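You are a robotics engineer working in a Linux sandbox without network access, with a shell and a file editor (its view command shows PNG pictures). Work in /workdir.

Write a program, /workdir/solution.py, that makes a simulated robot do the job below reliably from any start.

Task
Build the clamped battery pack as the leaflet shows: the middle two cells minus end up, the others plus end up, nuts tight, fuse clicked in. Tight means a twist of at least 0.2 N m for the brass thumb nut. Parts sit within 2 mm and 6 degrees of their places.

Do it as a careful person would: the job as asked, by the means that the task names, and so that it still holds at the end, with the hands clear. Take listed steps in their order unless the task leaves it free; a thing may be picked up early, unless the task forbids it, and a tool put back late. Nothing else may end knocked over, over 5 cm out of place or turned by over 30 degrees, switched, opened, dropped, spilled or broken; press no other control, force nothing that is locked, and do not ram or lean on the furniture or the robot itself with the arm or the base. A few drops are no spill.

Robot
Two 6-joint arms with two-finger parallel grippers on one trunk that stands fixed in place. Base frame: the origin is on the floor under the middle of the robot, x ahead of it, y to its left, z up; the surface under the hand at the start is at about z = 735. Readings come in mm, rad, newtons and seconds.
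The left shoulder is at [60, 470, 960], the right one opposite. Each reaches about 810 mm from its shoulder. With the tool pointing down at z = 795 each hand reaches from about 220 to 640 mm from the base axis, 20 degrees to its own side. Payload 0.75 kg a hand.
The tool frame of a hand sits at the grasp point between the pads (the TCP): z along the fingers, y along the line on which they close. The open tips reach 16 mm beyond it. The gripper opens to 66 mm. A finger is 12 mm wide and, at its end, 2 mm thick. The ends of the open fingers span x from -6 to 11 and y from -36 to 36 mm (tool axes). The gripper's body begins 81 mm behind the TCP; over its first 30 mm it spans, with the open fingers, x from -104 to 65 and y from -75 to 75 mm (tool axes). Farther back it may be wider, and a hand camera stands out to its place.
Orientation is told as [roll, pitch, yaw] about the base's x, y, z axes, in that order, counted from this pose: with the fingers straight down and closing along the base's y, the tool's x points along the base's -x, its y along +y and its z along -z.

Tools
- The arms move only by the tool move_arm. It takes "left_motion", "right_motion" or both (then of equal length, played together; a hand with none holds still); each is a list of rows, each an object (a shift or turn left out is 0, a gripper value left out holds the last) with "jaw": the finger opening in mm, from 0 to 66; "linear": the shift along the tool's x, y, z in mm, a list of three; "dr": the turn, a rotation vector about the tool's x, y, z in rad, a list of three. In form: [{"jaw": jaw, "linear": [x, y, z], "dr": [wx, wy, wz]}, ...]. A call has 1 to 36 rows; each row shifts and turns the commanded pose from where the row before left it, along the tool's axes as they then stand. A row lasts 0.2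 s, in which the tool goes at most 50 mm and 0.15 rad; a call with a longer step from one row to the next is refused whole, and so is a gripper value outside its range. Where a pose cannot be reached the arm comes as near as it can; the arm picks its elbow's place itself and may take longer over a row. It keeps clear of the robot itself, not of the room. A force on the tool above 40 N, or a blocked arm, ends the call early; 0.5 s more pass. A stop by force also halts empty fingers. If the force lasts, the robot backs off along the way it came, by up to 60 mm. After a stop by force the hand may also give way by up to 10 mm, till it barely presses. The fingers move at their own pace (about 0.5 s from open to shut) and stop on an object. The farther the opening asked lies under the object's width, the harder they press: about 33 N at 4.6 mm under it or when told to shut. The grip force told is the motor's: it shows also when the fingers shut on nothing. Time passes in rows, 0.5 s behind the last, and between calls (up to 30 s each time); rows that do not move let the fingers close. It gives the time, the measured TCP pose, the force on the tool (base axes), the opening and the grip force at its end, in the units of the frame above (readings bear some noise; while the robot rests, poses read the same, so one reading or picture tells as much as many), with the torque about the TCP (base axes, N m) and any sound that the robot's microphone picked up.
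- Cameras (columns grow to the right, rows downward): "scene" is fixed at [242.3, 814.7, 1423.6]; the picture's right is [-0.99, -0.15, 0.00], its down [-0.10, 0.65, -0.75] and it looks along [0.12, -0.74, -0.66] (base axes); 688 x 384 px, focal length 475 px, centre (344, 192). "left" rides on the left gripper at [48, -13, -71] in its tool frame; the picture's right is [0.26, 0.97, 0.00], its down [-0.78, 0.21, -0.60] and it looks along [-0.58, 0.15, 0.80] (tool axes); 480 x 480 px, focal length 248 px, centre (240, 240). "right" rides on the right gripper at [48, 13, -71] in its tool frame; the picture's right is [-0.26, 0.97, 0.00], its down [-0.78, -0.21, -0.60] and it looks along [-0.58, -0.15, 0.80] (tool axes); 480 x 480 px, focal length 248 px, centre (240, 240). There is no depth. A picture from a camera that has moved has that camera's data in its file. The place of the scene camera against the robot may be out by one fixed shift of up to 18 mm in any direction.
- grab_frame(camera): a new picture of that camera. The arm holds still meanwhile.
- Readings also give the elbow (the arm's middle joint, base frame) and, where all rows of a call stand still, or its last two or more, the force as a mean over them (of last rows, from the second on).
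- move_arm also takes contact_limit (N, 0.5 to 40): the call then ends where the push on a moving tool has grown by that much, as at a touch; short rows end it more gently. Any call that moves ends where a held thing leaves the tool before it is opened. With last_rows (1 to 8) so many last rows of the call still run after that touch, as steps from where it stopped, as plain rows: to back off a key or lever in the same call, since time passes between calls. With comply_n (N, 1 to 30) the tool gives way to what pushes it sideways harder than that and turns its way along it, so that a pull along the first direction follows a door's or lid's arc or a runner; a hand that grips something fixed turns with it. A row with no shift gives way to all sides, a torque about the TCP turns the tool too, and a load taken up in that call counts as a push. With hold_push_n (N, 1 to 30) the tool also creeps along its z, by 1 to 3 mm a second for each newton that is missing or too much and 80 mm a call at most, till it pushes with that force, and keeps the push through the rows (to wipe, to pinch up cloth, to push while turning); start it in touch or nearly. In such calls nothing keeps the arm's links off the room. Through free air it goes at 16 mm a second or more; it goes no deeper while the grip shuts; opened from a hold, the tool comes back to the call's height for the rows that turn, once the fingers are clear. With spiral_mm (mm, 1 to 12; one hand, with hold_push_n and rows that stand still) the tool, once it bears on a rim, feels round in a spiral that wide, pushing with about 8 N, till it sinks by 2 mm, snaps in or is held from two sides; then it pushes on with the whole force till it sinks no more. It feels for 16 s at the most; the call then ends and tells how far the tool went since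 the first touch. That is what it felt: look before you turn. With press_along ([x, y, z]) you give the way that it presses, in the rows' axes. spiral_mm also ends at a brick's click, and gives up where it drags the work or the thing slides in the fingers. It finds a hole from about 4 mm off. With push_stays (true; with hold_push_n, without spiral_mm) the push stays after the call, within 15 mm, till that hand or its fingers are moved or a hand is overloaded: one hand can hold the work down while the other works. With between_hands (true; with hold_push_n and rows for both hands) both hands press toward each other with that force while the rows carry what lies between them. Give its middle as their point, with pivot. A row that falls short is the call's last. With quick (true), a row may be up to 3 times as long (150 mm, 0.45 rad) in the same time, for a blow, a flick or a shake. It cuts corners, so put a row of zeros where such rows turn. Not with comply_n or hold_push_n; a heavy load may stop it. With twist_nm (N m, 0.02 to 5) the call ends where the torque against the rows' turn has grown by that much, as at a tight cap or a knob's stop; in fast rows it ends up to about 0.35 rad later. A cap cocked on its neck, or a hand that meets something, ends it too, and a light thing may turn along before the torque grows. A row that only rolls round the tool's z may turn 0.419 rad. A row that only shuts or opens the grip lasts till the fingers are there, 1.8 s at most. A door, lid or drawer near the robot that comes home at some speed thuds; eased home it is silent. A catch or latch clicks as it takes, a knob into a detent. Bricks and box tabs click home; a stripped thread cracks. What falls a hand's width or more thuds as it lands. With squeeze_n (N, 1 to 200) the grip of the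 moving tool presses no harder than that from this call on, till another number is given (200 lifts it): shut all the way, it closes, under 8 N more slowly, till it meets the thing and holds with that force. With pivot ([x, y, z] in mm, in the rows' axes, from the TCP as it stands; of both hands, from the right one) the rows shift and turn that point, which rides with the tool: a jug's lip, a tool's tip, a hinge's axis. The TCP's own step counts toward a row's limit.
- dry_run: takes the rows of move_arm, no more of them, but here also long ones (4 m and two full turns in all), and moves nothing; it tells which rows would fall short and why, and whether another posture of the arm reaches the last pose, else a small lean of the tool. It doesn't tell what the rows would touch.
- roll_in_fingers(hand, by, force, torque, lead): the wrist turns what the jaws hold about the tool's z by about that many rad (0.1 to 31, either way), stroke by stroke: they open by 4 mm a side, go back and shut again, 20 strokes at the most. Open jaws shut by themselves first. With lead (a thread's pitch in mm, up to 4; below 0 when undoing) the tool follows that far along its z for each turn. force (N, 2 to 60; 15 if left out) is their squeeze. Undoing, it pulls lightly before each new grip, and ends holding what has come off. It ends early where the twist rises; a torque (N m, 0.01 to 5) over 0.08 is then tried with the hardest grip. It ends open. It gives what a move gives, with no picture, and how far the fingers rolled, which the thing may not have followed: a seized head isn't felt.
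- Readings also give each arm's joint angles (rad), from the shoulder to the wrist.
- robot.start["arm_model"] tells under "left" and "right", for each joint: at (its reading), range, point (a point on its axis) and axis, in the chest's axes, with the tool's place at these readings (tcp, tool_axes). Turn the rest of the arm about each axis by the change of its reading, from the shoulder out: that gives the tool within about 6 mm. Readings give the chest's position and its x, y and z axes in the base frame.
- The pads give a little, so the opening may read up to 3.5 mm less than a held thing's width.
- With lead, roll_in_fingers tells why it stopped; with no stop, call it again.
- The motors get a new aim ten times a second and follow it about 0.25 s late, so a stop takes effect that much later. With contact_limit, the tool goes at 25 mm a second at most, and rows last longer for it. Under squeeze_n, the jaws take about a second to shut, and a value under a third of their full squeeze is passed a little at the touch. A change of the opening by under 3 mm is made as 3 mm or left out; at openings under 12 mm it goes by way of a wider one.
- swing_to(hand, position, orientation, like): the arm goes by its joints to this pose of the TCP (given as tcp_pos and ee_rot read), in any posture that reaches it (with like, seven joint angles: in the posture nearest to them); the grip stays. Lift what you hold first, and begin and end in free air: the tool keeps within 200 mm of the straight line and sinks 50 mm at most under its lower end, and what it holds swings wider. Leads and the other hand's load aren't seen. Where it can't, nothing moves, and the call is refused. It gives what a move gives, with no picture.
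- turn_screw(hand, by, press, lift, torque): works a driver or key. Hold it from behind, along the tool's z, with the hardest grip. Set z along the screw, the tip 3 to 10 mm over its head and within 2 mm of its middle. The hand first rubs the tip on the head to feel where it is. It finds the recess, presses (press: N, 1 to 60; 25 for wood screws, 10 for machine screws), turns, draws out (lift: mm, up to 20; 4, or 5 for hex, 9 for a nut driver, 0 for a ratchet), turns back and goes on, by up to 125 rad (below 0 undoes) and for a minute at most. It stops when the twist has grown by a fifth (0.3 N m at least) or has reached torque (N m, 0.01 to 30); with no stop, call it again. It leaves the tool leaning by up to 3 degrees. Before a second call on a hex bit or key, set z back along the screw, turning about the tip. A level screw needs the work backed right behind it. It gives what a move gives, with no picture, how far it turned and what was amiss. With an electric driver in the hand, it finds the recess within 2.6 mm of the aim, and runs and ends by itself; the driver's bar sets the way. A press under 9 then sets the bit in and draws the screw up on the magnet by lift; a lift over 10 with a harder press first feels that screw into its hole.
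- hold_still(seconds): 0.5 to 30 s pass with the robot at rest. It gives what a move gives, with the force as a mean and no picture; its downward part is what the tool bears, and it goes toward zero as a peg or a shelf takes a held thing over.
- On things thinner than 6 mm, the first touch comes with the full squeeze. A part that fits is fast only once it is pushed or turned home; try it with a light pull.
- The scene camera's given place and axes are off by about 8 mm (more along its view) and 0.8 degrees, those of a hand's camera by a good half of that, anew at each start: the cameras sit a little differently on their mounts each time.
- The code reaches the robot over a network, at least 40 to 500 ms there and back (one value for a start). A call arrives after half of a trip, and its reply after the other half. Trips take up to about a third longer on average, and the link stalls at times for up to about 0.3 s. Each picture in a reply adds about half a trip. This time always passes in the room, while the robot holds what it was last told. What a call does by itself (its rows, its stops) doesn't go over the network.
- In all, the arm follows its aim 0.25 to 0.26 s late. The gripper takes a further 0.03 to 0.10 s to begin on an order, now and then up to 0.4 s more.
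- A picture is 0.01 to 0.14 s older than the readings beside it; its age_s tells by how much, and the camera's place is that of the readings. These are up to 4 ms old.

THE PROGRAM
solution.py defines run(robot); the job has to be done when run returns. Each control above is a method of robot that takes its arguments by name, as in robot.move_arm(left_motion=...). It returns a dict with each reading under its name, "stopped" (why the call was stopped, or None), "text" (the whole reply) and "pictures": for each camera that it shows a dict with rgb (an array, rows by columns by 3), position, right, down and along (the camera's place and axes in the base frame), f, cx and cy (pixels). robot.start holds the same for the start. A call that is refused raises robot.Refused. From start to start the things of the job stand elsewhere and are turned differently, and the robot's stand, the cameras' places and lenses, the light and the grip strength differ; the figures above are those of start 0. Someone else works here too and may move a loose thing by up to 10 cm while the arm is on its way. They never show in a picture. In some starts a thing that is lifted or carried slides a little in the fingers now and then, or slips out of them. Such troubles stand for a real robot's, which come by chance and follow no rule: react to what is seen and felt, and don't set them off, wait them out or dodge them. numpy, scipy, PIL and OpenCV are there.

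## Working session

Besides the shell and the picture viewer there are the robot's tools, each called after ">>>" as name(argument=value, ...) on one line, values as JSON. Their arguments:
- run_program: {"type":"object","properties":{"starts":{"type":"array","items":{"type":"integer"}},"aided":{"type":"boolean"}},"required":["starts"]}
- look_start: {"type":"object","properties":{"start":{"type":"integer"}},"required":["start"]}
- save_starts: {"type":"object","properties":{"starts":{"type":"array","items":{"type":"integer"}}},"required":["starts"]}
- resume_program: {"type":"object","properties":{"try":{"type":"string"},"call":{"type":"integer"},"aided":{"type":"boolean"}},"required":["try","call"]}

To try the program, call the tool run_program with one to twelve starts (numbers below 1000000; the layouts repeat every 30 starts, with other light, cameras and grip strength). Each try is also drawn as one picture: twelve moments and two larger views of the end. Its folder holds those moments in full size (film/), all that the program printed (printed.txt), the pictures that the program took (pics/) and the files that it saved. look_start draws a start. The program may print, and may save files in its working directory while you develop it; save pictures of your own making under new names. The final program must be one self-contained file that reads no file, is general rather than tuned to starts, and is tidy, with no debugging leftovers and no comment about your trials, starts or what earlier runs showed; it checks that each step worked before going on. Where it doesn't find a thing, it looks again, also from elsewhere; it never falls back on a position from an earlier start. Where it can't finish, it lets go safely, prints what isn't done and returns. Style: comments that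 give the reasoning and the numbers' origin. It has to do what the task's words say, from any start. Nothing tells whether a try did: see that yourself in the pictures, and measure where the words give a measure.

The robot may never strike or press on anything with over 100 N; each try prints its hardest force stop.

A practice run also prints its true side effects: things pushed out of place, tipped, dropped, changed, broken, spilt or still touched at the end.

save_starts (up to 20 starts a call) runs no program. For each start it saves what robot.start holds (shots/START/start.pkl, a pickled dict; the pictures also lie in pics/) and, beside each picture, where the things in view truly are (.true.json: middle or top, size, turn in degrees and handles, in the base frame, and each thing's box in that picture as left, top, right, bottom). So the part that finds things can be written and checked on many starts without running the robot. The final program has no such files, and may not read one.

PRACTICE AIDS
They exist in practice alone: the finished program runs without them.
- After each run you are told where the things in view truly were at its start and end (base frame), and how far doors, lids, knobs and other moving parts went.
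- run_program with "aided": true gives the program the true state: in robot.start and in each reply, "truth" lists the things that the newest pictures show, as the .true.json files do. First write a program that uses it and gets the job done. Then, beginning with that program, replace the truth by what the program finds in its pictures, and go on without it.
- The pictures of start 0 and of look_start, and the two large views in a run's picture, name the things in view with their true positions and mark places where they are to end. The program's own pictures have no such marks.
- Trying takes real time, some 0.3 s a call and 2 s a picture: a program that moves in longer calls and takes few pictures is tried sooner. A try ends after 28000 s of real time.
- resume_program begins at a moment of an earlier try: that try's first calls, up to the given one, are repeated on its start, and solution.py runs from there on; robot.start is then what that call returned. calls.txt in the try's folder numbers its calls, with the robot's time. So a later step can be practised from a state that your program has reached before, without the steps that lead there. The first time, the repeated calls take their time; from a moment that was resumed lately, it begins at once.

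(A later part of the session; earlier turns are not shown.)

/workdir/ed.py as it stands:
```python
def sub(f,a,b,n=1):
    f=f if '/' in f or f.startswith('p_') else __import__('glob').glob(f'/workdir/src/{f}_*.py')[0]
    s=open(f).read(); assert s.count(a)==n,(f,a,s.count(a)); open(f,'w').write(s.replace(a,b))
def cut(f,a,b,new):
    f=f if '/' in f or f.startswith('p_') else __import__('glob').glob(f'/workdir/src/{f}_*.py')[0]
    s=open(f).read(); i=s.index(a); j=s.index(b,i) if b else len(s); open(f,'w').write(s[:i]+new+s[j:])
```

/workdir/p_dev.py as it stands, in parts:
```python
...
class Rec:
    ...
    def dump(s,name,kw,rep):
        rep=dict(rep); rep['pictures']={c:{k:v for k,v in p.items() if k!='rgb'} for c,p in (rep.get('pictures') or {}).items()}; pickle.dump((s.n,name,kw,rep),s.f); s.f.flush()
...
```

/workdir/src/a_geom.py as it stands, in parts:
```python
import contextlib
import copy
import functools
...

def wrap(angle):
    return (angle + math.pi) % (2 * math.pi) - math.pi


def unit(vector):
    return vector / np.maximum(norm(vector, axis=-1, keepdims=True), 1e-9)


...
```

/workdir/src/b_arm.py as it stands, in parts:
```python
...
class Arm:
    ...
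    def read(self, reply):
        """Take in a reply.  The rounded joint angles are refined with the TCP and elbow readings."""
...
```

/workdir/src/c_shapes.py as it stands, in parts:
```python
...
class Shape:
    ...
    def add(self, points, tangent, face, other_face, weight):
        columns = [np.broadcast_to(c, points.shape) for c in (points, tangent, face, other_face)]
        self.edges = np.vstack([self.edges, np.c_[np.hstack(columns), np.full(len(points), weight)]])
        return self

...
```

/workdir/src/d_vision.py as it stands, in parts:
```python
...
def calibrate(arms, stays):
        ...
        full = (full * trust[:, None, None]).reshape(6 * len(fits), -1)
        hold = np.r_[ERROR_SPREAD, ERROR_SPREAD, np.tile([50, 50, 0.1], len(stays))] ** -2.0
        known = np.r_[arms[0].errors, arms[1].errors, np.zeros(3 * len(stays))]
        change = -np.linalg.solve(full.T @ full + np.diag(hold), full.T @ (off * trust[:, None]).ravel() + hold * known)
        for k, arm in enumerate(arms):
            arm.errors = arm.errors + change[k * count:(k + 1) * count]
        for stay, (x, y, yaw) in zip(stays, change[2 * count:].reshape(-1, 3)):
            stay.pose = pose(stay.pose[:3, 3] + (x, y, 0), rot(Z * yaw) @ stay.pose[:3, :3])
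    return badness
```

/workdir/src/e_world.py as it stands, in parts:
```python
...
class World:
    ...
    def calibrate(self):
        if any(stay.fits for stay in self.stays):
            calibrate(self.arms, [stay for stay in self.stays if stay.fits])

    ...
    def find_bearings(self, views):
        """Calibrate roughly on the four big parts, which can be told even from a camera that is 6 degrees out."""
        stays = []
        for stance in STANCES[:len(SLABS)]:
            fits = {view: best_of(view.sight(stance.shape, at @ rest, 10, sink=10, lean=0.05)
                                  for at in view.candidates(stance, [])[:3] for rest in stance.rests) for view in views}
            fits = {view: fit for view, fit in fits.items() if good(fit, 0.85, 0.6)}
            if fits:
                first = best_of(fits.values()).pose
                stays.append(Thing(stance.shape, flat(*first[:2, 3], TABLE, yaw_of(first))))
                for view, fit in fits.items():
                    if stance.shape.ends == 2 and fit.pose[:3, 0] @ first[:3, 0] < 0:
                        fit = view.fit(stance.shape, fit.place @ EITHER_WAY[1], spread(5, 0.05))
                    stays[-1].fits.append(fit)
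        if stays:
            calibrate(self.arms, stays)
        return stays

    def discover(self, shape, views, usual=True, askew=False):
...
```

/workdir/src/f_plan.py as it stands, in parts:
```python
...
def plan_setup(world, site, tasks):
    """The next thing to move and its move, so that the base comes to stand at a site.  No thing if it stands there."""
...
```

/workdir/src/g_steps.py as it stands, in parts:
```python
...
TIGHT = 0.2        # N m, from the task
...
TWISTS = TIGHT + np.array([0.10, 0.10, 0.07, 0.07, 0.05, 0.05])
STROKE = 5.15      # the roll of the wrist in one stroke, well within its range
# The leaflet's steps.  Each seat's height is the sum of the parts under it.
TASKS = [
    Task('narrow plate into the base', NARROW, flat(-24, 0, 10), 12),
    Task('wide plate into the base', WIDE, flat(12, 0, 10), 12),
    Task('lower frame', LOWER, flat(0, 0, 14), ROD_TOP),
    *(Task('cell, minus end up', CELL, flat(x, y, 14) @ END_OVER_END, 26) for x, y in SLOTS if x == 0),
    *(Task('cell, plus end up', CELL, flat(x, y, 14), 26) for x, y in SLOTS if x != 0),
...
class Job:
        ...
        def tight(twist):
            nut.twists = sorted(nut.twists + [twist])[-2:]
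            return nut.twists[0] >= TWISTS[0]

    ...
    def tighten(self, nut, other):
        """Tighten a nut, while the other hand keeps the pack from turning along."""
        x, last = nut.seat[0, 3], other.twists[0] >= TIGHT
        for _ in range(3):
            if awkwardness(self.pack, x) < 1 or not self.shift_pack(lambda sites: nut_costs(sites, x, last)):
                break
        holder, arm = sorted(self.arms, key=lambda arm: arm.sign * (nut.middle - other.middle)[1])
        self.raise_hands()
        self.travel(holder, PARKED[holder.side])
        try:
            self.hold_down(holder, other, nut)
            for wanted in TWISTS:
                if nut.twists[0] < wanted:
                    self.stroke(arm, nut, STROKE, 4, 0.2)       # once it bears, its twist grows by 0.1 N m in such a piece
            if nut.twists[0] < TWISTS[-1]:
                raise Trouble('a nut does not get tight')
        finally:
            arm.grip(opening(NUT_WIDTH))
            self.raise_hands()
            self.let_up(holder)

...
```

```bash
cd /workdir && cat src/f_plan.py
```

```text
# ---------------------------------------------------------------------------
# Planning: which hand takes a thing, how, and by what way.
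# Costs have no unit.  For scale, leaning the hand by 20 degrees costs 1.
# ---------------------------------------------------------------------------
LEANS = np.array([0, 10, 18, 26, 34, 41, 47]) * DEG
STEEP_LEANS = np.r_[LEANS, np.array([54, 70, 90]) * DEG]       # for what may be found lying on its side
PICK_PLAY, PLACE_PLAY = 10.0, 5.0      # how much wider than a thing the fingers are opened
HOVER = 45.0                           # from this far back a thing is looked at before it is taken
RELAY_COST = 7.0                       # of setting a thing down to take it anew
# The rest of the hand in its own frame, as measured in pictures of it: rail, camera, stalk, housing and wrist.
HAND_BOXES = np.array([[(-31.3, -77, -116), (11.7, 77, -84.7)], [(40, -25, -108), (62, -3, -86)],
                       [(10, -20, -105), (50, 8, -97)], [(-110, -21, -149), (-68, 21, -103)],
                       [(-70, -35, -260), (35, 35, -116)]])
BLADE, KNUCKLE = (np.unique(ConvexHull(corners).equations.round(6), axis=0) for corners in finger_hulls(0)[::2])
HAND_CORNERS = np.vstack([grid(*box.T) for box in HAND_BOXES[[0, 1, 3, 4]]])
TRUNK = 190, 885       # the robot keeps its hands off its trunk's front (x) and top (z); 15 and 30 mm are added


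class Grips:
    """The ways to hold a shape.  `hands[i, k]` is the hand's pose in its frame; k runs over its symmetries."""

    def __init__(self, shape, *pinches):
        rows = [row for pinch in pinches for row in pinch]
        turns = {1: 1, 2: 2, 0: 16}[shape.ends]
        symmetries = self.turns = pose(axes=about(2, np.arange(turns) * 2 * math.pi / turns))
        if shape is SLEEVE:
            symmetries = np.vstack([symmetries, symmetries @ pose(Z * 46, rot(X * math.pi))])
        hands, self.widths, self.costs, self.leans = map(np.array, zip(*rows))
        self.hands = symmetries @ hands[:, None]
        # A nut has to be held square to be screwed on, and a frame held by its holes cannot be built in.
        self.builds = (self.leans == 0) if shape is NUT else self.costs < 2
        if shape in PLATES:      # leaning fingers get only a corner onto 4 mm of copper
            self.costs += 2 * (self.leans / (20 * DEG)) ** 2
            self.builds &= np.abs(self.leans) < 20 * DEG
        if shape is FUSE:        # the camera looks 27 degrees off the fingers; from straight above, no tilt shows
            self.costs += 4 * np.exp(-((self.leans - 27 * DEG) / (18 * DEG)) ** 2)


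def pinch(point, width, yaws=(0,), floor=0.0, cost=0.0, past=4.0, leans=LEANS, frame=pose()):
    """Grips that close across y (turned by a yaw) at a point, leaning either way about the line of closing.

    The tips reach `past` the point, but their corners, 4.9 mm to each side, stay above `floor`.
    """
    for yaw, lean in grid(np.array(yaws) * DEG, np.r_[leans, -leans[1:]]):
        hand = pose(point, rot(Z * yaw) @ rot(Y * lean) @ POINT_DOWN) @ pose(Z * past)
        hand[2, 3] = max(hand[2, 3], floor + 4.9 * abs(math.sin(lean)))
        yield frame @ hand, width, cost, lean


def across(width, floor, yaws=(0,), shifts=(0, -9, 9, -26, 26)):
    """Pinches of a flat part's sides; off its middle, it is more apt to tip in the fingers."""
    return [pinch((x, 0, floor), width, yaws, floor, abs(x) / 20) for x in shifts]


GRIPS = {shape: Grips(shape, *pinches) for shape, pinches in {
    BASE: [pinch((x, 0, 86), 5.8, range(0, 360, 30)) for x in (-ROD_X, ROD_X)],
    # A thing may slide by 9 mm in the fingers, so they reach deep: on the rack, past a plate's underside.
    NARROW: [pinch((0, 0, 0), 46, floor=floor, cost=cost) for floor, cost in ((-3, 0), (0.6, 1.5))],
    WIDE: [pinch((x, 0, 0), 46, floor=floor, cost=cost + abs(x) / 20) for floor, cost in ((-3, 0), (0.6, 1.5)) for x in (0, -8, 8)]
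    + [pinch((0, 0, 0), 45, [90], 0.6, cost=3)],
    LOWER: across(56, 1.8) + [pinch((12, 12, 10), 6, (90, 270), cost=2)],
    UPPER: across(56, 1.0, (0, 180)) + [pinch((-12, 12, 5), 7.7, (90, 270), 1.0, cost=2)],
    TERMINAL: across(56, 1.2, (0, 180)) + [pinch((0, 0, 13), 14, (0, 180), 9.5, 0.3),
                                           pinch((0, 0, 13), 34, (90, 270), 9.5, 0.6)],
    PACK: across(56, 74, (0, 180), [0]),       # by the upper frame, which the nuts keep on
    CELL: [pinch((0, 0, z), 18, cost=cost, leans=STEEP_LEANS, frame=frame)
           for z, cost in ((52, 0), (57, 1.9)) for frame in (pose(), END_OVER_END)],
    SLEEVE: [pinch((0, 0, 36), 16, leans=STEEP_LEANS)],
    # The wrist rolls about the TCP, so that and not the middle of the fingertips goes over the nut's axis.
    NUT: [pinch((-TCP_TO_HAND[0, 3], 0, 7), NUT_WIDTH, floor=3, leans=STEEP_LEANS[:-2])],
    # A fuse that lies flat is taken by its ends, leaning one way, and stood up by leaning the other way.
    # If it lies too far off for that, it is first fetched: leaning over its blades, or by its top and the blades' tips.
    FUSE: [pinch((x, 0, 23), 8.7, cost=abs(x) / 7, leans=STEEP_LEANS) for x in (0, -7, 7)]
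    + [pinch((0, 0, z), 28.6, [90], cost=cost, past=past, leans=np.r_[STEEP_LEANS, np.array([108, 124, 135]) * DEG])
       for z, past, cost in ((22, 4, 0.5), (19, 0, 1.5))]
    + [pinch((0, 0, 4), 30, (0, 180), 1.0, 5, frame=pose((0, -4.35, 15), rot(-X * 90 * DEG)))],
}.items()}


TIPS = np.array([4.9 * X, -4.9 * X])       # the corners of a fingertip


def opening(width, play=PICK_PLAY):
    return min(WIDEST, width + play)


def room(arm, hand, jaw, points, blades=True):
    """How far the points are from the hand, at least.  Its bulky parts are taken 3 mm larger."""
    points = carry(inv(hand), points) * (1, arm.sign, 1)      # the right hand mirrors the left
    points = points[(points[:, 2] < 30) & (np.abs(points[:, :2] + (25, 0)) < 115).all(1)]
    gaps = [np.maximum(low - points, points - high).max(1) - 3 for low, high in HAND_BOXES]
    points[:, 1] = np.abs(points[:, 1]) - jaw / 2
    gaps += [(points @ piece[:, :3].T + piece[:, 3]).max(1) for piece in (KNUCKLE, BLADE)[:1 + blades]]
    return np.min(gaps, initial=30.0)


def strain(arm, hands, bent=0.75, askew=0.0):
    """Cost of the arm's posture for hand poses; infinite where it cannot be had, or not held over the bench.

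    With the elbow bent less than `bent`, or the shoulder near the end of its range, the arm lands less surely.
    """
    _, lift, elbow, forearm, _, roll = np.moveaxis(arm.joints_for(hands), -1, 0)
    lean = np.arccos(np.clip(-hands[..., 2, 2], -1, 1))
    cost = (lean / (20 * DEG)) ** 2 / 2 + (np.maximum(bent - elbow, 0) / 0.3) ** 2 + forearm ** 2 / 2 + roll ** 2 / 20
    cost += (np.maximum(lift - 1.1, 0) / 0.06) ** 2
    x, z = (hands[..., k, :].astype('f4') @ np.c_[HAND_CORNERS * (1, arm.sign, 1), np.ones(len(HAND_CORNERS))].T.astype('f4')
            for k in (0, 2))
    clear = (z > np.where(x < TRUNK[0], TRUNK[1], TABLE + 8)).all(-1) & (hands[..., 2, 3] - 4.9 * np.sin(lean) > TABLE + 0.3)
    level = np.abs(hands[..., 2, 1]) < 0.1 + askew       # both fingertips at one height, unless the thing lies askew
    return np.where(arm.reaches(hands, 0.015) & clear & level & (lean < 68 * DEG), cost, np.inf)


def skewed(hands, skew):
    """Hand poses turned about the vertical through their fingertips."""
    return pose(hands[..., :3, 3], rot(Z * skew) @ hands[..., :3, :3]) if skew else hands


def ease(arm, shape, at, rise=None, skew=0):
    """Cost of the posture for every grip of a thing at a pose (or at many).

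    With a `rise` the pose is its seat, and the arm has to reach so far above that, too.
    """
    if at.ndim == 3:       # one by one would be slow, all at once would fill the memory
        return np.vstack([ease(arm, shape, some[None], rise)[0] for some in np.array_split(at, len(at) // 20 + 1)])
    hands = skewed(at[..., None, None, :, :] @ GRIPS[shape].hands, skew)
    if rise is None:
        return strain(arm, hands, askew=np.sort(np.abs(at[..., 2, :3]))[..., 1].max())
    return np.where(arm.reaches(pose(Z * rise) @ hands) & GRIPS[shape].builds[:, None], strain(arm, hands, 1.0), np.inf)


class Move:
    """A plan: the arm, its hand's pose in the thing's frame, the thing's last pose, and how askew the fingers come at it."""

    def __init__(self, cost, arm=None, grip=None, width=None, end=None, skew=0):
        self.cost, self.arm, self.grip, self.width, self.end, self.skew = cost, arm, grip, width, end, skew


class Station:
    """A pose at which a thing is taken or let go, and what each way to hold it there costs."""

    def __init__(self, world, thing, at, rise=None, skew=0):
        self.shape, self.pose, self.skew, self.play = thing.shape, at, skew, PICK_PLAY if rise is None else PLACE_PLAY
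        self.postures = {arm: ease(arm, thing.shape, at, rise, skew) for arm in world.arms}
        self.around = [points[norm(points[:, :2] - at[:2, 3], axis=1) < 260] for points in (world.solids(thing), world.relief)]
        self.best_turn = functools.cache(self.best_turn)

    def best_turn(self, arm, row):
        """Cost and hand pose of the best among the turns of one grip, by posture and room."""
        grips, postures = GRIPS[self.shape], self.postures[arm][row]
        jaw, best = opening(grips.widths[row], self.play), (np.inf, None)
        for turn in np.argsort(postures):
            if postures[turn] >= best[0]:
                break
            grip = grips.hands[row, turn]
            hand = skewed(self.pose @ grip, self.skew)
            gap, doubt = (room(arm, hand, jaw, points[points[:, 2] > hand[2, 3] + 1]) for points in self.around)
            gap = min(gap, room(arm, grip, jaw, self.shape.skin, blades=False) + 4)
            # A light part may be brushed by a fingertip.  The relief is a guess, so it forbids nothing.
            cost = postures[turn] + 6 * math.exp(-gap / 3) + 4 * math.exp(-doubt / 12) if gap > -2 else np.inf
            best = min(best, (cost, grip), key=lambda pair: pair[0])
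        return best


def plan_move(start, end):
    """The best way to take a thing from one station to another in one go.  Its cost is infinite if there is none."""
    grips, best = GRIPS[start.shape], Move(np.inf)
    for arm in start.postures:
        bounds = start.postures[arm].min(1) + end.postures[arm].min(1) + grips.costs
        for row in np.argsort(bounds):
            if bounds[row] >= best.cost:
                break
            (first, grip), (second, last_grip) = start.best_turn(arm, row), end.best_turn(arm, row)
            if first + second + grips.costs[row] < best.cost:
                best = Move(first + second + grips.costs[row], arm, grip, grips.widths[row],
                            end.pose @ last_grip @ inv(grip), start.skew)
    return best


def rests_on_bench(shape):
    return [rest for stance in on_bench(shape) for rest in stance.rests]


def relay_spots(world, thing):
    """Free spots for a thing, what it costs to have it stand near tall things there, and each arm's postures."""
    rests = [rest for rest in rests_on_bench(thing.shape) if thing.shape.ends or abs(rest[2, 2]) > 0.5]       # none that would roll
    spots = np.vstack([world.spots(thing, rest, 16) for rest in rests])
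    most = 300000 // GRIPS[thing.shape].hands[..., 0, 0].size       # for the sake of time
    spots = spots[np.linspace(0, len(spots) - 1, min(len(spots), most, 700)).astype(int)]
    tall = np.vstack([world.solids(thing), world.relief])
    tall = tall[tall[:, 2] > TABLE + 40][::5, :2]
    crowding = np.array([6 * np.exp(-norm(tall - spot[:2, 3], axis=1).min() / 40) for spot in spots])
    return spots, crowding, {arm: ease(arm, thing.shape, spots).min(-1) for arm in world.arms}


def plan_relay(world, thing, start, end, spots, crowding, postures):
    """The best way to a free spot from which the thing can be built in."""
    grips, best = GRIPS[thing.shape], Move(np.inf)
    costs = RELAY_COST + crowding + norm(spots[:, :2, 3] - start.pose[:2, 3], axis=1) / 400
    for station in (start, end):
        rows = {arm: [station.best_turn(arm, row)[0] for row in range(len(grips.costs))] for arm in world.arms}
        costs += np.min([(postures[arm] + rows[arm] + grips.costs).min(-1) for arm in world.arms], 0)
    for tried, k in enumerate(np.argsort(costs)[:160:4]):
        if costs[k] + tried / 3 >= best.cost:
            break
        spot = Station(world, thing, spots[k])
        move = plan_move(start, spot)
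        move.cost += plan_move(spot, end).cost + RELAY_COST
        best = min(best, move, key=lambda move: move.cost)
    return best


def drawn_in(arm, hand, least=0.0):
    """The hand pose moved toward its shoulder by so much, and further till it can be reached."""
    inward = np.append(unit((shoulder(arm.sign) - hand[:3, 3])[:2]), 0)
    hands = pose(np.arange(least, 250, 5)[:, None] * inward) @ hand
    return hands[arm.reaches(hands).argmax()]


def sweep(joints):
    """Rows of joint angles through these waypoints, easing in and out of each."""
    rows = []
    for a, b in zip(joints, joints[1:]):
        # At the fastest, 0.13 rad a row, and 0.075 rad (about 40 mm) for the three joints that carry the hand.
        count = int(np.max(np.abs(b - a) / np.repeat([0.075, 0.13], 3)) * math.pi / 2) + 2
        if np.abs(b - a).max() > 1e-3:
            rows += list(a + (b - a) * (1 - np.cos(np.linspace(0, math.pi, count + 1)[1:, None])) / 2)
    return np.array(rows or joints[-1:])


def route(world, arm, goal):
    """Rows of joint angles to a hand pose: up, across with room to spare, and down."""
    points = np.vstack([world.solids(arm.held)[::2], world.relief])
    load = carry(arm.held.grip, np.vstack(arm.held.shape.hulls)) if arm.held else np.zeros((1, 3))
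    low, high = load.min(0), load.max(0)
    sag = 20 if arm.held and arm.held.shape is PACK else 0       # under its 0.6 kg, as measured far out
    best = np.inf, None
    for rise, pull in grid(np.arange(0, 200, 20), [0, 50, 110]):
        cost = rise / 40 + pull / 50
        if cost >= best[0]:
            continue
        level = min(arm.hand[2, 3], goal[2, 3]) + rise
        first, last = (pose(Z * max(0, level - end[2, 3])) @ end for end in (arm.hand, goal))
        ways = arm.joints_for(np.array([drawn_in(arm, first), drawn_in(arm, first, pull),
                                        drawn_in(arm, last, pull), drawn_in(arm, last)]))
        for hand in pose(-Z * sag) @ arm.hand_at(sweep(ways)[::2]):
            near = points[norm(points[:, :2] - hand[:2, 3], axis=1) < 240]
            seen = carry(inv(hand), near)
            gap = min(room(arm, hand, max(arm.jaw, 20), near), carry(hand, load)[:, 2].min() - TABLE - BLOCK_TOP,
                      np.maximum(low - seen, seen - high).max(1).min(initial=30))
            cost += max(0, 24 - gap) ** 2 / 40      # in motion the hand strays by 10 mm and more
        if cost < best[0]:
            best = cost, ways
    first, last = arm.hand_at(best[1][[0, -1]])
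    return np.vstack([arm.straight(arm.hand, first, 20), sweep(best[1]), arm.straight(last, goal, 20)])


def plan_task(world, pack, task):
    """A thing for a task, a move for it, and whether that ends in the pack or on the way there.  No thing if there is none."""
    seat, rise = pack @ pose(Z * task.drop) @ task.seat, task.gate + 30
    loose = [thing for thing in world.all(task.shape) if thing.seat is None]
    # What has fallen onto the pack or onto another plate is in the way, so it comes first.
    fallen = [thing for thing in loose if thing.stacked or np.abs(carry(inv(pack), thing.middle)[:2] / (62, 29)).max() < 1]
    things = sorted(fallen or list(filter(task.takes, loose)) or loose, key=lambda thing: norm(thing.middle - seat[:3, 3]))
    if not things:
        return None, Move(np.inf), False
    end = Station(world, things[0], seat, rise)
    spots, best = functools.cache(lambda thing: relay_spots(world, thing)), (None, Move(np.inf), False)
    # Where no hand gets square to a thing, the fingers come askew and turn it as they close.
    for skew, cost in ((0, 0), (10, 5), (-10, 5), (20, 12), (-20, 12)):
        starts = functools.cache(lambda thing: Station(world, thing, thing.pose, skew=skew * DEG))
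        for final in (True, False):
            for rank, thing in enumerate(things):
                if best[1].cost > cost + (1 if final else RELAY_COST + 3 + 6 * rank):
                    move = plan_move(starts(thing), end) if final else plan_relay(world, thing, starts(thing), end, *spots(thing))
                    move.cost += cost
                    best = min(best, (thing, move, final), key=lambda option: option[1].cost)
    return best


def awkwardness(sites, x):
    """How ill poses of the pack suit the tightening of its nut at x.  Up to 1 will do.

    The hand on that nut's side has to stand upright over it, which the links allow up to 582 mm from its shoulder.
    The other leans onto the other nut, up to 680 mm off.  They clear each other if the pack is within 32 degrees of crosswise.
    """
    middle, half = sites[..., :2, 3], x * sites[..., :2, 0]
    near, far = (np.where(sign * half[..., 1:] > 0, shoulder(1)[:2], shoulder(-1)[:2]) for sign in (1, -1))
    return np.max([(norm(middle + half - near, axis=-1) - 482) / 100, (norm(middle - half - far, axis=-1) - 580) / 100,
                   np.abs(sites[..., 0, 0]) / math.sin(32 * DEG)], 0)


def apart(sites, other):
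    """About how far the pack's ends move between poses."""
    return norm((sites - other)[..., :2, [0, 3]] * (60, 1), axis=(-2, -1))


def nut_costs(sites, x, last):
    """What it costs to tighten the nut at x with the pack at these sites, and then the other unless this is the last."""
    this, other = (4 * ill ** 2 + 12 * (ill > 1) for ill in (awkwardness(sites, x), awkwardness(sites, -x)))
    return 2 * this + (not last) * np.minimum(other, 16)


def task_costs(world, thing, task):
    """A function that gives for sites of the pack what a task costs there, by the grips that the thing's rest allows."""
    grips, relayed = GRIPS[thing.shape], relay_spots(world, thing)[2]
    taking = {arm: np.minimum(ease(arm, thing.shape, thing.pose).min(-1), relayed[arm].min(0) + RELAY_COST) + grips.costs
              for arm in world.arms}
    costs = lambda sites: np.min([(ease(arm, thing.shape, sites @ task.seat, task.rise).min(-1) + taking[arm]).min(-1)
                                  for arm in world.arms], 0)
    return lambda sites: np.maximum(costs(sites), costs(pose(-X * 15) @ sites))       # with room to spare from the trunk


def plan_shift(world, pack, costs_at):
    """The move that brings the stacked pack to a site that suits the next step, by a function that gives its costs."""
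    best, start = Move(np.inf), Station(world, pack, pack.pose)
    for margin, cost in ((18, 0), (12, 2), (7, 6)):
        spots = world.spots(pack, pose(), margin)
        # Well in from the bench's front edge, and by a short way.
        costs = cost + np.exp((310 - spots[:, 0, 3]) / 20) + apart(spots, pack.pose) / 80
        costs += costs_at(spots) if len(spots) else 0
        for k in np.argsort(costs)[:30]:
            if costs[k] < best.cost:
                move = plan_move(start, Station(world, pack, spots[k]))
                move.cost += costs[k]
                best = min(best, move, key=lambda move: move.cost)
    return best


def in_the_way(world, site):
    """The things on the bench that lie too near to where the base is to stand."""
    near = distance_to(Thing(PACK, site).footprint()) < 12
    return [thing for thing in world.things if thing.shape is not BASE and thing.underside < 2 and (near & thing.footprint()).any()]


def plan_setup(world, site, tasks):
    """The next thing to move and its move, so that the base comes to stand at a site.  No thing if it stands there."""
    base = world.all(BASE)[0]
    if apart(base.pose, site) < 8:
        return None, Move(0)
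    for thing in in_the_way(world, site):
        task = next(task for task in tasks if task.shape is thing.shape)
        seat = Station(world.with_only([]), thing, site @ task.seat, task.gate + 30)
        reserved = world.with_only(world.things + [Thing(PACK, site)])
        return thing, plan_relay(reserved, thing, Station(world, thing, thing.pose), seat, *relay_spots(reserved, thing))
    return base, plan_move(Station(world, base, base.pose), Station(world, base, site))


def rehearse(world, site, tasks):
    """What the job would cost with the base at this site, as the growing pack gets in the way."""
    world, total = world.with_only(map(copy.copy, world.things)), 0
    while (step := plan_setup(world, site, tasks))[0]:
        thing, move = step
        if not move.arm:
            return np.inf
        thing.pose, total = move.end, total + move.cost
    for task in tasks:
        thing, move, _ = plan_task(world, site, task)
        total += min(move.cost, 100)
        if thing:
            thing.pose, thing.seat = site @ task.seat, task.seat
    return total


def plan_site(world, tasks):
    """The pose of the base in which the job is easiest.  Loose parts can be cleared away for it; the rack and the block not."""
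    base, loose = world.all(BASE)[0], list(world.things)
    bench = world.with_only(thing for thing in world.things if thing.underside > 2)

    def shifting(sites):       # what it would cost to shift the stacked pack for its nuts
        ill = np.array([awkwardness(sites, x) for x in (-ROD_X, ROD_X)])
        return np.clip((ill - 0.75) * 50, 0, 12).sum(0)

    sites, extras = base.pose[None], np.zeros(1)
    for margin, cost in ((18, 0), (12, 3), (7, 8)):
        free = bench.spots(base, pose(), margin)
        stretch = sum((norm(free[:, :2, 3] - shoulder(arm.sign)[:2], axis=1) / 300) ** 4 for arm in world.arms)
        free = free[np.argsort(stretch + shifting(free) / 3)[:330:3]]
        sites, extras = np.vstack([sites, free]), np.r_[extras, np.full(len(free), RELAY_COST + cost)]
    extras += shifting(sites)
    # The cost by reach alone ranks the sites that are worth rehearsing.
    costs = extras + [0, *(RELAY_COST * len(in_the_way(world, site)) for site in sites[1:])]
    for task in tasks:
        thing = next((thing for thing in loose if task.takes(thing)), None)
        if thing:
            loose.remove(thing)
            direct = relayed = np.inf
            for arm in world.arms:
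                onward = ease(arm, task.shape, sites @ task.seat, task.rise).min(-1) + GRIPS[task.shape].costs
                direct = np.minimum(direct, (onward + ease(arm, task.shape, thing.pose).min(-1)).min(-1))
                relayed = np.minimum(relayed, onward.min(-1) + RELAY_COST + 2)
            costs += np.minimum(direct, relayed)
    tried = []
    for k in np.argsort(costs):
        if len(tried) == 8 or any(costs[k] + 20 + 6 * len(tried) >= cost for cost, _ in tried):       # clearances add 20 at least
            break
        if all(apart(sites[k], other) > 35 for _, other in tried):
            tried.append((extras[k] + rehearse(world, sites[k], tasks), sites[k]))
    cost, site = min(tried, key=lambda pair: pair[0])
    return site if cost < np.inf else base.pose
```

```bash
cd /workdir && cp -r src src_bak9 && python3 - <<'E'
import ast,re,glob,collections
s=''.join(open(p).read() for p in sorted(glob.glob('src/*.py')))
t=ast.parse(s)
names=collections.Counter(re.findall(r'[A-Za-z_]\w*',re.sub(r'#.*','',s)))
defs=[n.name for n in ast.walk(t) if isinstance(n,(ast.FunctionDef,ast.ClassDef))]
uses=collections.Counter()
for n in ast.walk(t):
    if isinstance(n,ast.Name) and isinstance(n.ctx,ast.Load): uses[n.id]+=1
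    if isinstance(n,ast.Attribute) and isinstance(n.ctx,ast.Load): uses[n.attr]+=1
print('unused defs',[d for d in defs if not uses[d]])
print('unused stores',sorted({n.id for n in ast.walk(t) if isinstance(n,ast.Name) and isinstance(n.ctx,ast.Store) and not uses[n.id]}|{n.attr for n in ast.walk(t) if isinstance(n,ast.Attribute) and isinstance(n.ctx,ast.Store) and not uses[n.attr]}))
E
python3 - <<'E'
import glob,tokenize,io
# move trailing comments of long lines onto their own line where that is all that is needed
for p in sorted(glob.glob('/workdir/src/*.py')):
    s=open(p).read(); L=s.split('\n')
    com={t.start[0]:t.start[1] for t in tokenize.generate_tokens(io.StringIO(s).readline) if t.type==tokenize.COMMENT}
    for i,l in enumerate(L,1):
        if len(l)>120:
            k=com.get(i)
            print(p[13:14],i,len(l),'C' if k and l[:k].strip() else ' ',l.strip())
E
```

```text
unused defs ['wrap', 'run', '__init__', '__init__', '__init__', '__init__', '__init__', '__init__', '__init__', '__init__', '__init__', '__init__', '__init__', '__init__']
unused stores ['_']
b 51 125   """Elbow-up joint angles for TCP poses, with the wrist bent down (1) or up (-1).  Out of reach, the elbow is straight."""
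b 169 131 C for left in range(int(max(norm(move[:3]) / 48, norm(move[3:]) / (0.41 if roll else 0.145))) + 1, 0, -1):   # row limits
b 230 123   A command straight ahead would bend the soft arm and drag the work sideways, so each joint is given its own torque.
b 238 121   """Command every joint to the middle of its friction band, where the jitter of the motors' aim cannot move it."""
b 255 124   # Where one pad slips, the hand walks round the other; far off the axis, the reading is no twist of the thing's.
c 73 122 C broadside = norm(np.cross(edges[:, 3:6], unit(eye - edges[:, :3])), axis=1)     # seen end on, an edge says little
c 152 122 C shape.post(x, 0, 2.9, 10, ROD_TOP - 1, weight=0.6, foot=0, top=0.5).ring(x, 0, 1.9, ROD_TOP, 0.5)      # chamfered
c 201 122   """What a fall can make of it: lying on things of these heights, or leaning on them with one edge on the bench."""
c 268 121   return [stance for stance in STANCES if stance.shape is shape and carry(stance.rests[0], shape.skin)[:, 2].min() < 1]
d 38 123   """The step from a guess that suits several pictures best.  A sighting is a fit and the guess in its camera's frame."""
d 39 121   return best_step(lambda six: np.concatenate([six / spreads] + [fit.misfit(at @ step(six)) for fit, at in sightings]))
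d 98 125   The grain is the edge's direction at each pixel, as cosine and sine of twice its angle; it fades where there is none.
d 102 122   # Brightness and two colour differences.  Copper has dark sides and reflections, so there the hue counts most.
d 109 123   self.images = {copper: (image, np.dstack([xx - yy, 2 * xy]) * ((1 - self.covered) / (xx + yy + 6))[..., None])}
d 126 123   return found * (offsets[best] + 0.25 * (before - after) / np.minimum(before - 2 * top + after, -1e-6)), found * top
d 159 121   wanted = np.c_[normals[:, 0] ** 2 - normals[:, 1] ** 2, 2 * normals.prod(1)] * (weights / weights.sum())[:, None]
d 195 128   return self.fit(shape, camera @ guess, axes.T @ prior @ axes, [(other, camera @ at) for other, at in blockers], reaches)
d 207 126   places = camera @ self.arm.hand_at(self.joints) @ pose(np.insert(tries[:, :2], 1, 0, 1), about(1, tries[:, 2])) @ grip
d 213 122   return view.fit(shape, place, slope.T @ spread((doubt[0], 0.3, doubt[1] / 2), (skew, doubt[2] / 2, skew)) @ slope,
d 305 123   An empty pocket has the same outline, but grey plastic or the cells' caps in it.  Copper may glare as pale as wood.
d 333 121   """Fit a thing to several pictures at once, which fixes its height and tilt.  Gives the share found, and its pose."""
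e 31 122   """Whether it is a plate that lies higher than the rack, and so on copper or orange, where its edges are faint."""
e 65 128   return [thing for thing in self.things if thing is not but and (thing.seat is None or not but or but.shape is not PACK)]
e 128 134   if any(stance is other and norm((at - spot)[:2, 3]) < 6 and (weight > 0.25 or abs(at[:3, 0] @ spot[:3, 0]) > 0.95)
e 131 133   fits = {self.sight(view, Thing(shape, pose(Z * 5 * askew) @ at @ rest, askew), 6): rest for rest in stance.rests}
e 147 125   """Look for a thing that has fallen onto others, or leans on them.  It may have their colour, so edges count most."""
e 195 128 C if thing.shape is CELL and evidence < 0:       # within 20 degrees or so of its axis, that glare hides all of it
e 209 125   """Some parts look much the same when turned.  Tells whether the pictures speak for the turned pose, and takes it."""
e 215 129   fits = [view.sight(thing.shape, at, 3, blockers=blockers) for at in (thing.pose, turned) if view.faces(thing.middle)]
e 234 123 C tallest[near < 30] = RACK / 2 if thing.shape in PLATES else BLOCK_TOP      # the rails are under the plates
e 235 123 C self.bare = cv2.morphologyEx(self.bare.astype('u1'), cv2.MORPH_CLOSE, np.ones((5, 5))) > 0       # specks are grain
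e 248 126   x, y, yaw = grid(np.arange(265, 560, 12), np.arange(-220, 400, 12), [0] if any_way else np.arange(16) * math.pi / 8).T
f 61 131   WIDE: [pinch((x, 0, 0), 46, floor=floor, cost=cost + abs(x) / 20) for floor, cost in ((-3, 0), (0.6, 1.5)) for x in (0, -8, 8)]
f 108 125   x, z = (hands[..., k, :].astype('f4') @ np.c_[HAND_CORNERS * (1, arm.sign, 1), np.ones(len(HAND_CORNERS))].T.astype('f4')
f 110 125   clear = (z > np.where(x < TRUNK[0], TRUNK[1], TABLE + 8)).all(-1) & (hands[..., 2, 3] - 4.9 * np.sin(lean) > TABLE + 0.3)
f 134 125   """A plan: the arm, its hand's pose in the thing's frame, the thing's last pose, and how askew the fingers come at it."""
f 146 127   self.around = [points[norm(points[:, :2] - at[:2, 3], axis=1) < 260] for points in (world.solids(thing), world.relief)]
f 187 132 C rests = [rest for rest in rests_on_bench(thing.shape) if thing.shape.ends or abs(rest[2, 2]) > 0.5]       # none that would roll
f 260 127   """A thing for a task, a move for it, and whether that ends in the pack or on the way there.  No thing if there is none."""
f 264 123   fallen = [thing for thing in loose if thing.stacked or np.abs(carry(inv(pack), thing.middle)[:2] / (62, 29)).max() < 1]
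f 265 123   things = sorted(fallen or list(filter(task.takes, loose)) or loose, key=lambda thing: norm(thing.middle - seat[:3, 3]))
f 276 130   move = plan_move(starts(thing), end) if final else plan_relay(world, thing, starts(thing), end, *spots(thing))
f 286 127   The other leans onto the other nut, up to 680 mm off.  They clear each other if the pack is within 32 degrees of crosswise.
f 300 121   """What it costs to tighten the nut at x with the pack at these sites, and then the other unless this is the last."""
f 306 121   """A function that gives for sites of the pack what a task costs there, by the grips that the thing's rest allows."""
f 308 121   taking = {arm: np.minimum(ease(arm, thing.shape, thing.pose).min(-1), relayed[arm].min(0) + RELAY_COST) + grips.costs
f 312 121 C return lambda sites: np.maximum(costs(sites), costs(pose(-X * 15) @ sites))       # with room to spare from the trunk
f 334 132   return [thing for thing in world.things if thing.shape is not BASE and thing.underside < 2 and (near & thing.footprint()).any()]
f 346 121   return thing, plan_relay(reserved, thing, Station(world, thing, thing.pose), seat, *relay_spots(reserved, thing))
f 367 128   """The pose of the base in which the job is easiest.  Loose parts can be cleared away for it; the rack and the block not."""
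f 396 130 C if len(tried) == 8 or any(costs[k] + 20 + 6 * len(tried) >= cost for cost, _ in tried):       # clearances add 20 at least
g 26 121   # The wrist's own friction adds 0.05 N m to a reading, which scatters by 0.03.  So two readings are wanted as high as the
g 61 123   SURVEY = {'left': [(300, 400, 950, 0, -10), (470, 380, 940, -10, -10), (440, 150, 940, -25, -8), (290, 130, 950, -20, -10),
g 122 125   hands = np.array([looking(*point, *angles) @ pose((20, 0, -170)) for angles in grid(range(0, 360, 30), [0, 15, 30])])
g 185 128 C thing.handled = thing.shape is WIDE       # pictures may go on disagreeing about that one, and the fingers will tell
g 195 123 C arm.land(hand, 1.5, 0.7 if 0 < move.grip[2, 3] < 1.5 else 1.2, -hand[:3, 2] * 10)       # finer just over the bench
g 220 125 C least = 0.86 if thing.shape in PLATES and doubt is not doubts[0] else 0.6       # copper on copper fits many ways
g 244 129 C hand[2, 3] += max(-2, TABLE + 1 - carry(hand, TIPS)[:, 2].min())       # fingertips pressed to the bench jam as they open
g 259 126   """Stand the held thing on the nearest free spot.  If the grip allows none of its rests, let it down as it is held."""
g 336 133   return carry(inv(self.pack) @ (thing.pose if at is None else at), thing.shape.middle) - carry(thing.seat, thing.shape.middle)
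g 376 131 C if other.shape in PLATES and other.seat[2, 3] == task.seat[2, 3]:       # the fingers may have jolted its neighbour
g 384 123   if self.built and arm.bend > 0 and lowest < TABLE + ROD_TOP + 25 and norm((arm.hand - self.pack)[:2, 3]) < 110:
g 460 127   # In the slot the blades meet their clips 6.5 mm over the seat; on its rim, at 10, a push would slide them off.
g 473 122   """Go down to the seat in stages, so that a jam builds up no more than about 15 N.  Tells whether it got there."""
g 588 126 C if norm((arm.hand @ inv(TCP_TO_HAND) - nut.pose)[:2, 3]) > 2.5:       # so far off its axis, a finger would hit it
g 616 123   """Try to carry the clamped pack to where the next step costs clearly less.  Tells whether there is such a site."""
g 635 129 C hands = np.array([looking(*carry(nut.pose, Z * 18.5), yaw, 66) for yaw in range(0, 360, 5)])       # a tip's corner on it
g 636 133   gaps = np.array([norm((carry(hand, HAND_CORNERS * (1, arm.sign, 1)) - other.middle)[:, :2], axis=1).min() for hand in hands])
g 637 123 C costs = strain(arm, hands) + (np.maximum(150 - gaps, 0) / 6) ** 2       # a spinning hand sweeps a radius of 112 mm
g 668 123 C self.stroke(arm, nut, STROKE, 4, 0.2)       # once it bears, its twist grows by 0.1 N m in such a piece
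g 732 127   left = [task.words for task in TASKS if task not in job.done] + ['making sure of tight nuts'] * int(job.twist < TWISTS[-1])
```

```bash
cd /workdir && cat > e24.py <<'E'
from ed import *
import glob, tokenize, io, ast, re, textwrap
# --- behaviour: a little more margin in tightening ---
cut('g',"# The wrist's own friction adds","STROKE = 5.15","""# The wrist's own friction adds 0.05 N m to a reading, which scatters by 0.03.  So two readings of SURE are the least
# that counts as tight.  More is asked of the strokes, one by one, though the pads may slip over the nut's corners first.
SURE = TIGHT + 0.05
TWISTS = SURE + np.array([0.05, 0.05, 0.05, 0.03, 0.03, 0.03])
""")
sub('g',"if nut.twists[0] < TWISTS[-1]:","if nut.twists[0] < SURE:")
sub('g',"""    left = [task.words for task in TASKS if task not in job.done] + ['making sure of tight nuts'] * int(job.twist < TWISTS[-1])
""","""    left = [task.words for task in TASKS if task not in job.done]
    if job.twist < SURE:
        left.append('making sure of tight nuts')
""")
# --- tidying ---
cut('a','def wrap(angle)','def unit(','')
sub('d',"\n    return badness","")
sub('e',"            calibrate(self.arms, stays)\n        return stays\n","            calibrate(self.arms, stays)\n")
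sub('f',"""    while (step := plan_setup(world, site, tasks))[0]:
        thing, move = step
""","""    while (plan := plan_setup(world, site, tasks))[0]:
        thing, move = plan
""")
sub('f',"}.items()}\n\n\nTIPS","}.items()}\nTIPS")
sub('a',"import contextlib\n",'''"""Build the clamped battery pack of the leaflet.

1. The hand cameras survey the bench.  Edge models of the parts are fitted to the pictures.  That also tells by how much
   the arms' readings are out, which is several times the play that the parts have.
2. The base is brought to where both hands can work on it, unless it stands there already.
3. The parts go in by the leaflet's order.  Each is looked at before it is taken, in the fingers, and in its seat.
   What has been moved or has slipped is looked for again and taken from where it now is.
4. Both nuts are run down.  Then one hand holds the pack down while the other tightens each, by the wrist's torque.
5. The fuse is pushed in till its latch is heard, and the hands go back up.
"""
import contextlib
''')
E
python3 e24.py && cat > wrapl.py <<'E'
import glob, tokenize, io, ast, textwrap
W=120
def strip(s):
    t=ast.parse(s)
    for n in ast.walk(t):
        if isinstance(n,(ast.FunctionDef,ast.ClassDef,ast.Module)) and ast.get_docstring(n) is not None: n.body=n.body[1:] or [ast.Pass()]
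    return ast.dump(t)
for p in sorted(glob.glob('/workdir/src/*.py')):
    s0=s=open(p).read()
    skip=set()
    while True:
        L=s.split('\n'); toks=list(tokenize.generate_tokens(io.StringIO(s).readline))
        i=next((i for i,l in enumerate(L,1) if len(l)>W and l not in skip),None)
        if not i: break
        l=L[i-1]; ind=' '*(len(l)-len(l.lstrip())); new=None
        com=[t for t in toks if t.type==tokenize.COMMENT and t.start[0]==i]
        if com and l[:com[0].start[1]].strip():
            code=l[:com[0].start[1]].rstrip(); c=com[0].string[2:]
            if len(code)+2+len(c)+2<=W: new=[code+'  # '+c]
        elif not com and not any(t.type==tokenize.STRING and t.start[0]<=i<=t.end[0] and t.string.startswith('"""') for t in toks):
            stack=[]; opts=[]
            for k,t in enumerate(toks):
                if t.start[0]>i: break
                if t.start[0]==i and stack:
                    brk=t.string in('for','if','and','or','else','+','&') and toks[k-1].string not in '([,' or toks[k-1].string==','
                    if brk and toks[k-1].start[0]==i:
                        col=stack[-1]; head=l[:t.start[1]].rstrip(); tail=' '*col+l[t.start[1]:]
                        if len(head)<=W and len(tail)<=W:
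                            opts.append((len(stack),{'for':0,'if':1,'and':2,'or':2}.get(t.string,3),abs(len(head)-90),[head,tail]))
                if t.type==tokenize.OP and t.string in '([{': stack.append(t.end[1])
                if t.type==tokenize.OP and t.string in ')]}': stack.pop()
            if opts: new=min(opts)[-1]
        if new: L[i-1:i]=new; s='\n'.join(L); print('\n'.join(new)) if len(new)>1 else 0
        else: skip.add(l)
    assert strip(s)==strip(s0)
    open(p,'w').write(s)
E
python3 wrapl.py; echo ------; grep -n '.\{121,\}' src/*.py | sed 's/^src.//'
```

```text
    return [stance
            for stance in STANCES if stance.shape is shape and carry(stance.rests[0], shape.skin)[:, 2].min() < 1]
    return best_step(lambda six: np.concatenate([six / spreads]
                                                + [fit.misfit(at @ step(six)) for fit, at in sightings]))
            self.images = {copper: (image,
                                    np.dstack([xx - yy, 2 * xy]) * ((1 - self.covered) / (xx + yy + 6))[..., None])}
        return found * (offsets[best]
                        + 0.25 * (before - after) / np.minimum(before - 2 * top + after, -1e-6)), found * top
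        wanted = np.c_[normals[:, 0] ** 2 - normals[:, 1] ** 2, 2 * normals.prod(1)] * (weights / weights.sum())[:,
                                                                                                                 None]
        return self.fit(shape, camera @ guess, axes.T @ prior @ axes,
                        [(other, camera @ at) for other, at in blockers], reaches)
        places = camera @ self.arm.hand_at(self.joints) @ pose(np.insert(tries[:, :2], 1, 0, 1),
                                                               about(1, tries[:, 2])) @ grip
        return view.fit(shape, place,
                        slope.T @ spread((doubt[0], 0.3, doubt[1] / 2), (skew, doubt[2] / 2, skew)) @ slope,
        return [thing for thing in self.things
                if thing is not but and (thing.seat is None or not but or but.shape is not PACK)]
                    if any(stance is other and norm((at - spot)[:2, 3]) < 6
                           and (weight > 0.25 or abs(at[:3, 0] @ spot[:3, 0]) > 0.95)
                    fits = {self.sight(view, Thing(shape, pose(Z * 5 * askew) @ at @ rest, askew), 6): rest
                            for rest in stance.rests}
            fits = [view.sight(thing.shape, at, 3, blockers=blockers)
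                    for at in (thing.pose, turned) if view.faces(thing.middle)]
        x, y, yaw = grid(np.arange(265, 560, 12), np.arange(-220, 400, 12), [0]
                         if any_way else np.arange(16) * math.pi / 8).T
    WIDE: [pinch((x, 0, 0), 46, floor=floor, cost=cost + abs(x) / 20) for floor, cost in ((-3, 0), (0.6, 1.5))
           for x in (0, -8, 8)]
    x, z = (hands[..., k, :].astype('f4') @ np.c_[HAND_CORNERS * (1, arm.sign, 1),
                                                  np.ones(len(HAND_CORNERS))].T.astype('f4')
    clear = (z > np.where(x < TRUNK[0], TRUNK[1], TABLE + 8)).all(-1) & (hands[..., 2, 3] - 4.9 * np.sin(lean) > TABLE
                                                                         + 0.3)
        self.around = [points[norm(points[:, :2] - at[:2, 3], axis=1) < 260]
                       for points in (world.solids(thing), world.relief)]
    fallen = [thing
              for thing in loose if thing.stacked or np.abs(carry(inv(pack), thing.middle)[:2] / (62, 29)).max() < 1]
    things = sorted(fallen or list(filter(task.takes, loose))
                    or loose, key=lambda thing: norm(thing.middle - seat[:3, 3]))
                    move = plan_move(starts(thing), end) if final else plan_relay(world, thing,
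                                                                                  starts(thing), end, *spots(thing))
    taking = {arm: np.minimum(ease(arm, thing.shape, thing.pose).min(-1), relayed[arm].min(0) + RELAY_COST)
              + grips.costs
    return [thing for thing in world.things
            if thing.shape is not BASE and thing.underside < 2 and (near & thing.footprint()).any()]
        return thing, plan_relay(reserved, thing, Station(world, thing, thing.pose), seat,
                                 *relay_spots(reserved, thing))
SURVEY = {'left': [(300, 400, 950, 0, -10), (470, 380, 940, -10, -10), (440, 150, 940, -25, -8),
                   (290, 130, 950, -20, -10),
        hands = np.array([looking(*point, *angles) @ pose((20, 0, -170))
                          for angles in grid(range(0, 360, 30), [0, 15, 30])])
        return carry(inv(self.pack) @ (thing.pose if at is None else at),
                     thing.shape.middle) - carry(thing.seat, thing.shape.middle)
            if self.built and arm.bend > 0 and lowest < TABLE + ROD_TOP + 25 and norm((arm.hand - self.pack)[:2,
                                                                                                             3]) < 110:
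        gaps = np.array([norm((carry(hand, HAND_CORNERS * (1, arm.sign, 1)) - other.middle)[:, :2], axis=1).min()
                         for hand in hands])
------
b_arm.py:51:    """Elbow-up joint angles for TCP poses, with the wrist bent down (1) or up (-1).  Out of reach, the elbow is straight."""
b_arm.py:169:            for left in range(int(max(norm(move[:3]) / 48, norm(move[3:]) / (0.41 if roll else 0.145))) + 1, 0, -1):   # row limits
b_arm.py:230:        A command straight ahead would bend the soft arm and drag the work sideways, so each joint is given its own torque.
b_arm.py:238:        """Command every joint to the middle of its friction band, where the jitter of the motors' aim cannot move it."""
b_arm.py:255:            # Where one pad slips, the hand walks round the other; far off the axis, the reading is no twist of the thing's.
c_shapes.py:201:        """What a fall can make of it: lying on things of these heights, or leaning on them with one edge on the bench."""
d_vision.py:38:    """The step from a guess that suits several pictures best.  A sighting is a fit and the guess in its camera's frame."""
d_vision.py:99:        The grain is the edge's direction at each pixel, as cosine and sine of twice its angle; it fades where there is none.
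d_vision.py:103:            # Brightness and two colour differences.  Copper has dark sides and reflections, so there the hue counts most.
d_vision.py:312:        An empty pocket has the same outline, but grey plastic or the cells' caps in it.  Copper may glare as pale as wood.
d_vision.py:340:    """Fit a thing to several pictures at once, which fixes its height and tilt.  Gives the share found, and its pose."""
e_world.py:31:        """Whether it is a plate that lies higher than the rack, and so on copper or orange, where its edges are faint."""
e_world.py:149:        """Look for a thing that has fallen onto others, or leans on them.  It may have their colour, so edges count most."""
e_world.py:197:                if thing.shape is CELL and evidence < 0:       # within 20 degrees or so of its axis, that glare hides all of it
e_world.py:211:        """Some parts look much the same when turned.  Tells whether the pictures speak for the turned pose, and takes it."""
f_plan.py:135:    """A plan: the arm, its hand's pose in the thing's frame, the thing's last pose, and how askew the fingers come at it."""
f_plan.py:189:    rests = [rest for rest in rests_on_bench(thing.shape) if thing.shape.ends or abs(rest[2, 2]) > 0.5]       # none that would roll
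f_plan.py:262:    """A thing for a task, a move for it, and whether that ends in the pack or on the way there.  No thing if there is none."""
f_plan.py:291:    The other leans onto the other nut, up to 680 mm off.  They clear each other if the pack is within 32 degrees of crosswise.
f_plan.py:305:    """What it costs to tighten the nut at x with the pack at these sites, and then the other unless this is the last."""
f_plan.py:311:    """A function that gives for sites of the pack what a task costs there, by the grips that the thing's rest allows."""
f_plan.py:375:    """The pose of the base in which the job is easiest.  Loose parts can be cleared away for it; the rack and the block not."""
f_plan.py:404:        if len(tried) == 8 or any(costs[k] + 20 + 6 * len(tried) >= cost for cost, _ in tried):       # clearances add 20 at least
g_steps.py:27:# that counts as tight.  More is asked of the strokes, one by one, though the pads may slip over the nut's corners first.
g_steps.py:188:            thing.handled = thing.shape is WIDE       # pictures may go on disagreeing about that one, and the fingers will tell
g_steps.py:247:        hand[2, 3] += max(-2, TABLE + 1 - carry(hand, TIPS)[:, 2].min())       # fingertips pressed to the bench jam as they open
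g_steps.py:262:        """Stand the held thing on the nearest free spot.  If the grip allows none of its rests, let it down as it is held."""
g_steps.py:380:                if other.shape in PLATES and other.seat[2, 3] == task.seat[2, 3]:       # the fingers may have jolted its neighbour
g_steps.py:465:                # In the slot the blades meet their clips 6.5 mm over the seat; on its rim, at 10, a push would slide them off.
g_steps.py:478:        """Go down to the seat in stages, so that a jam builds up no more than about 15 N.  Tells whether it got there."""
g_steps.py:593:            if norm((arm.hand @ inv(TCP_TO_HAND) - nut.pose)[:2, 3]) > 2.5:       # so far off its axis, a finger would hit it
g_steps.py:621:        """Try to carry the clamped pack to where the next step costs clearly less.  Tells whether there is such a site."""
g_steps.py:640:        hands = np.array([looking(*carry(nut.pose, Z * 18.5), yaw, 66) for yaw in range(0, 360, 5)])       # a tip's corner on it
```

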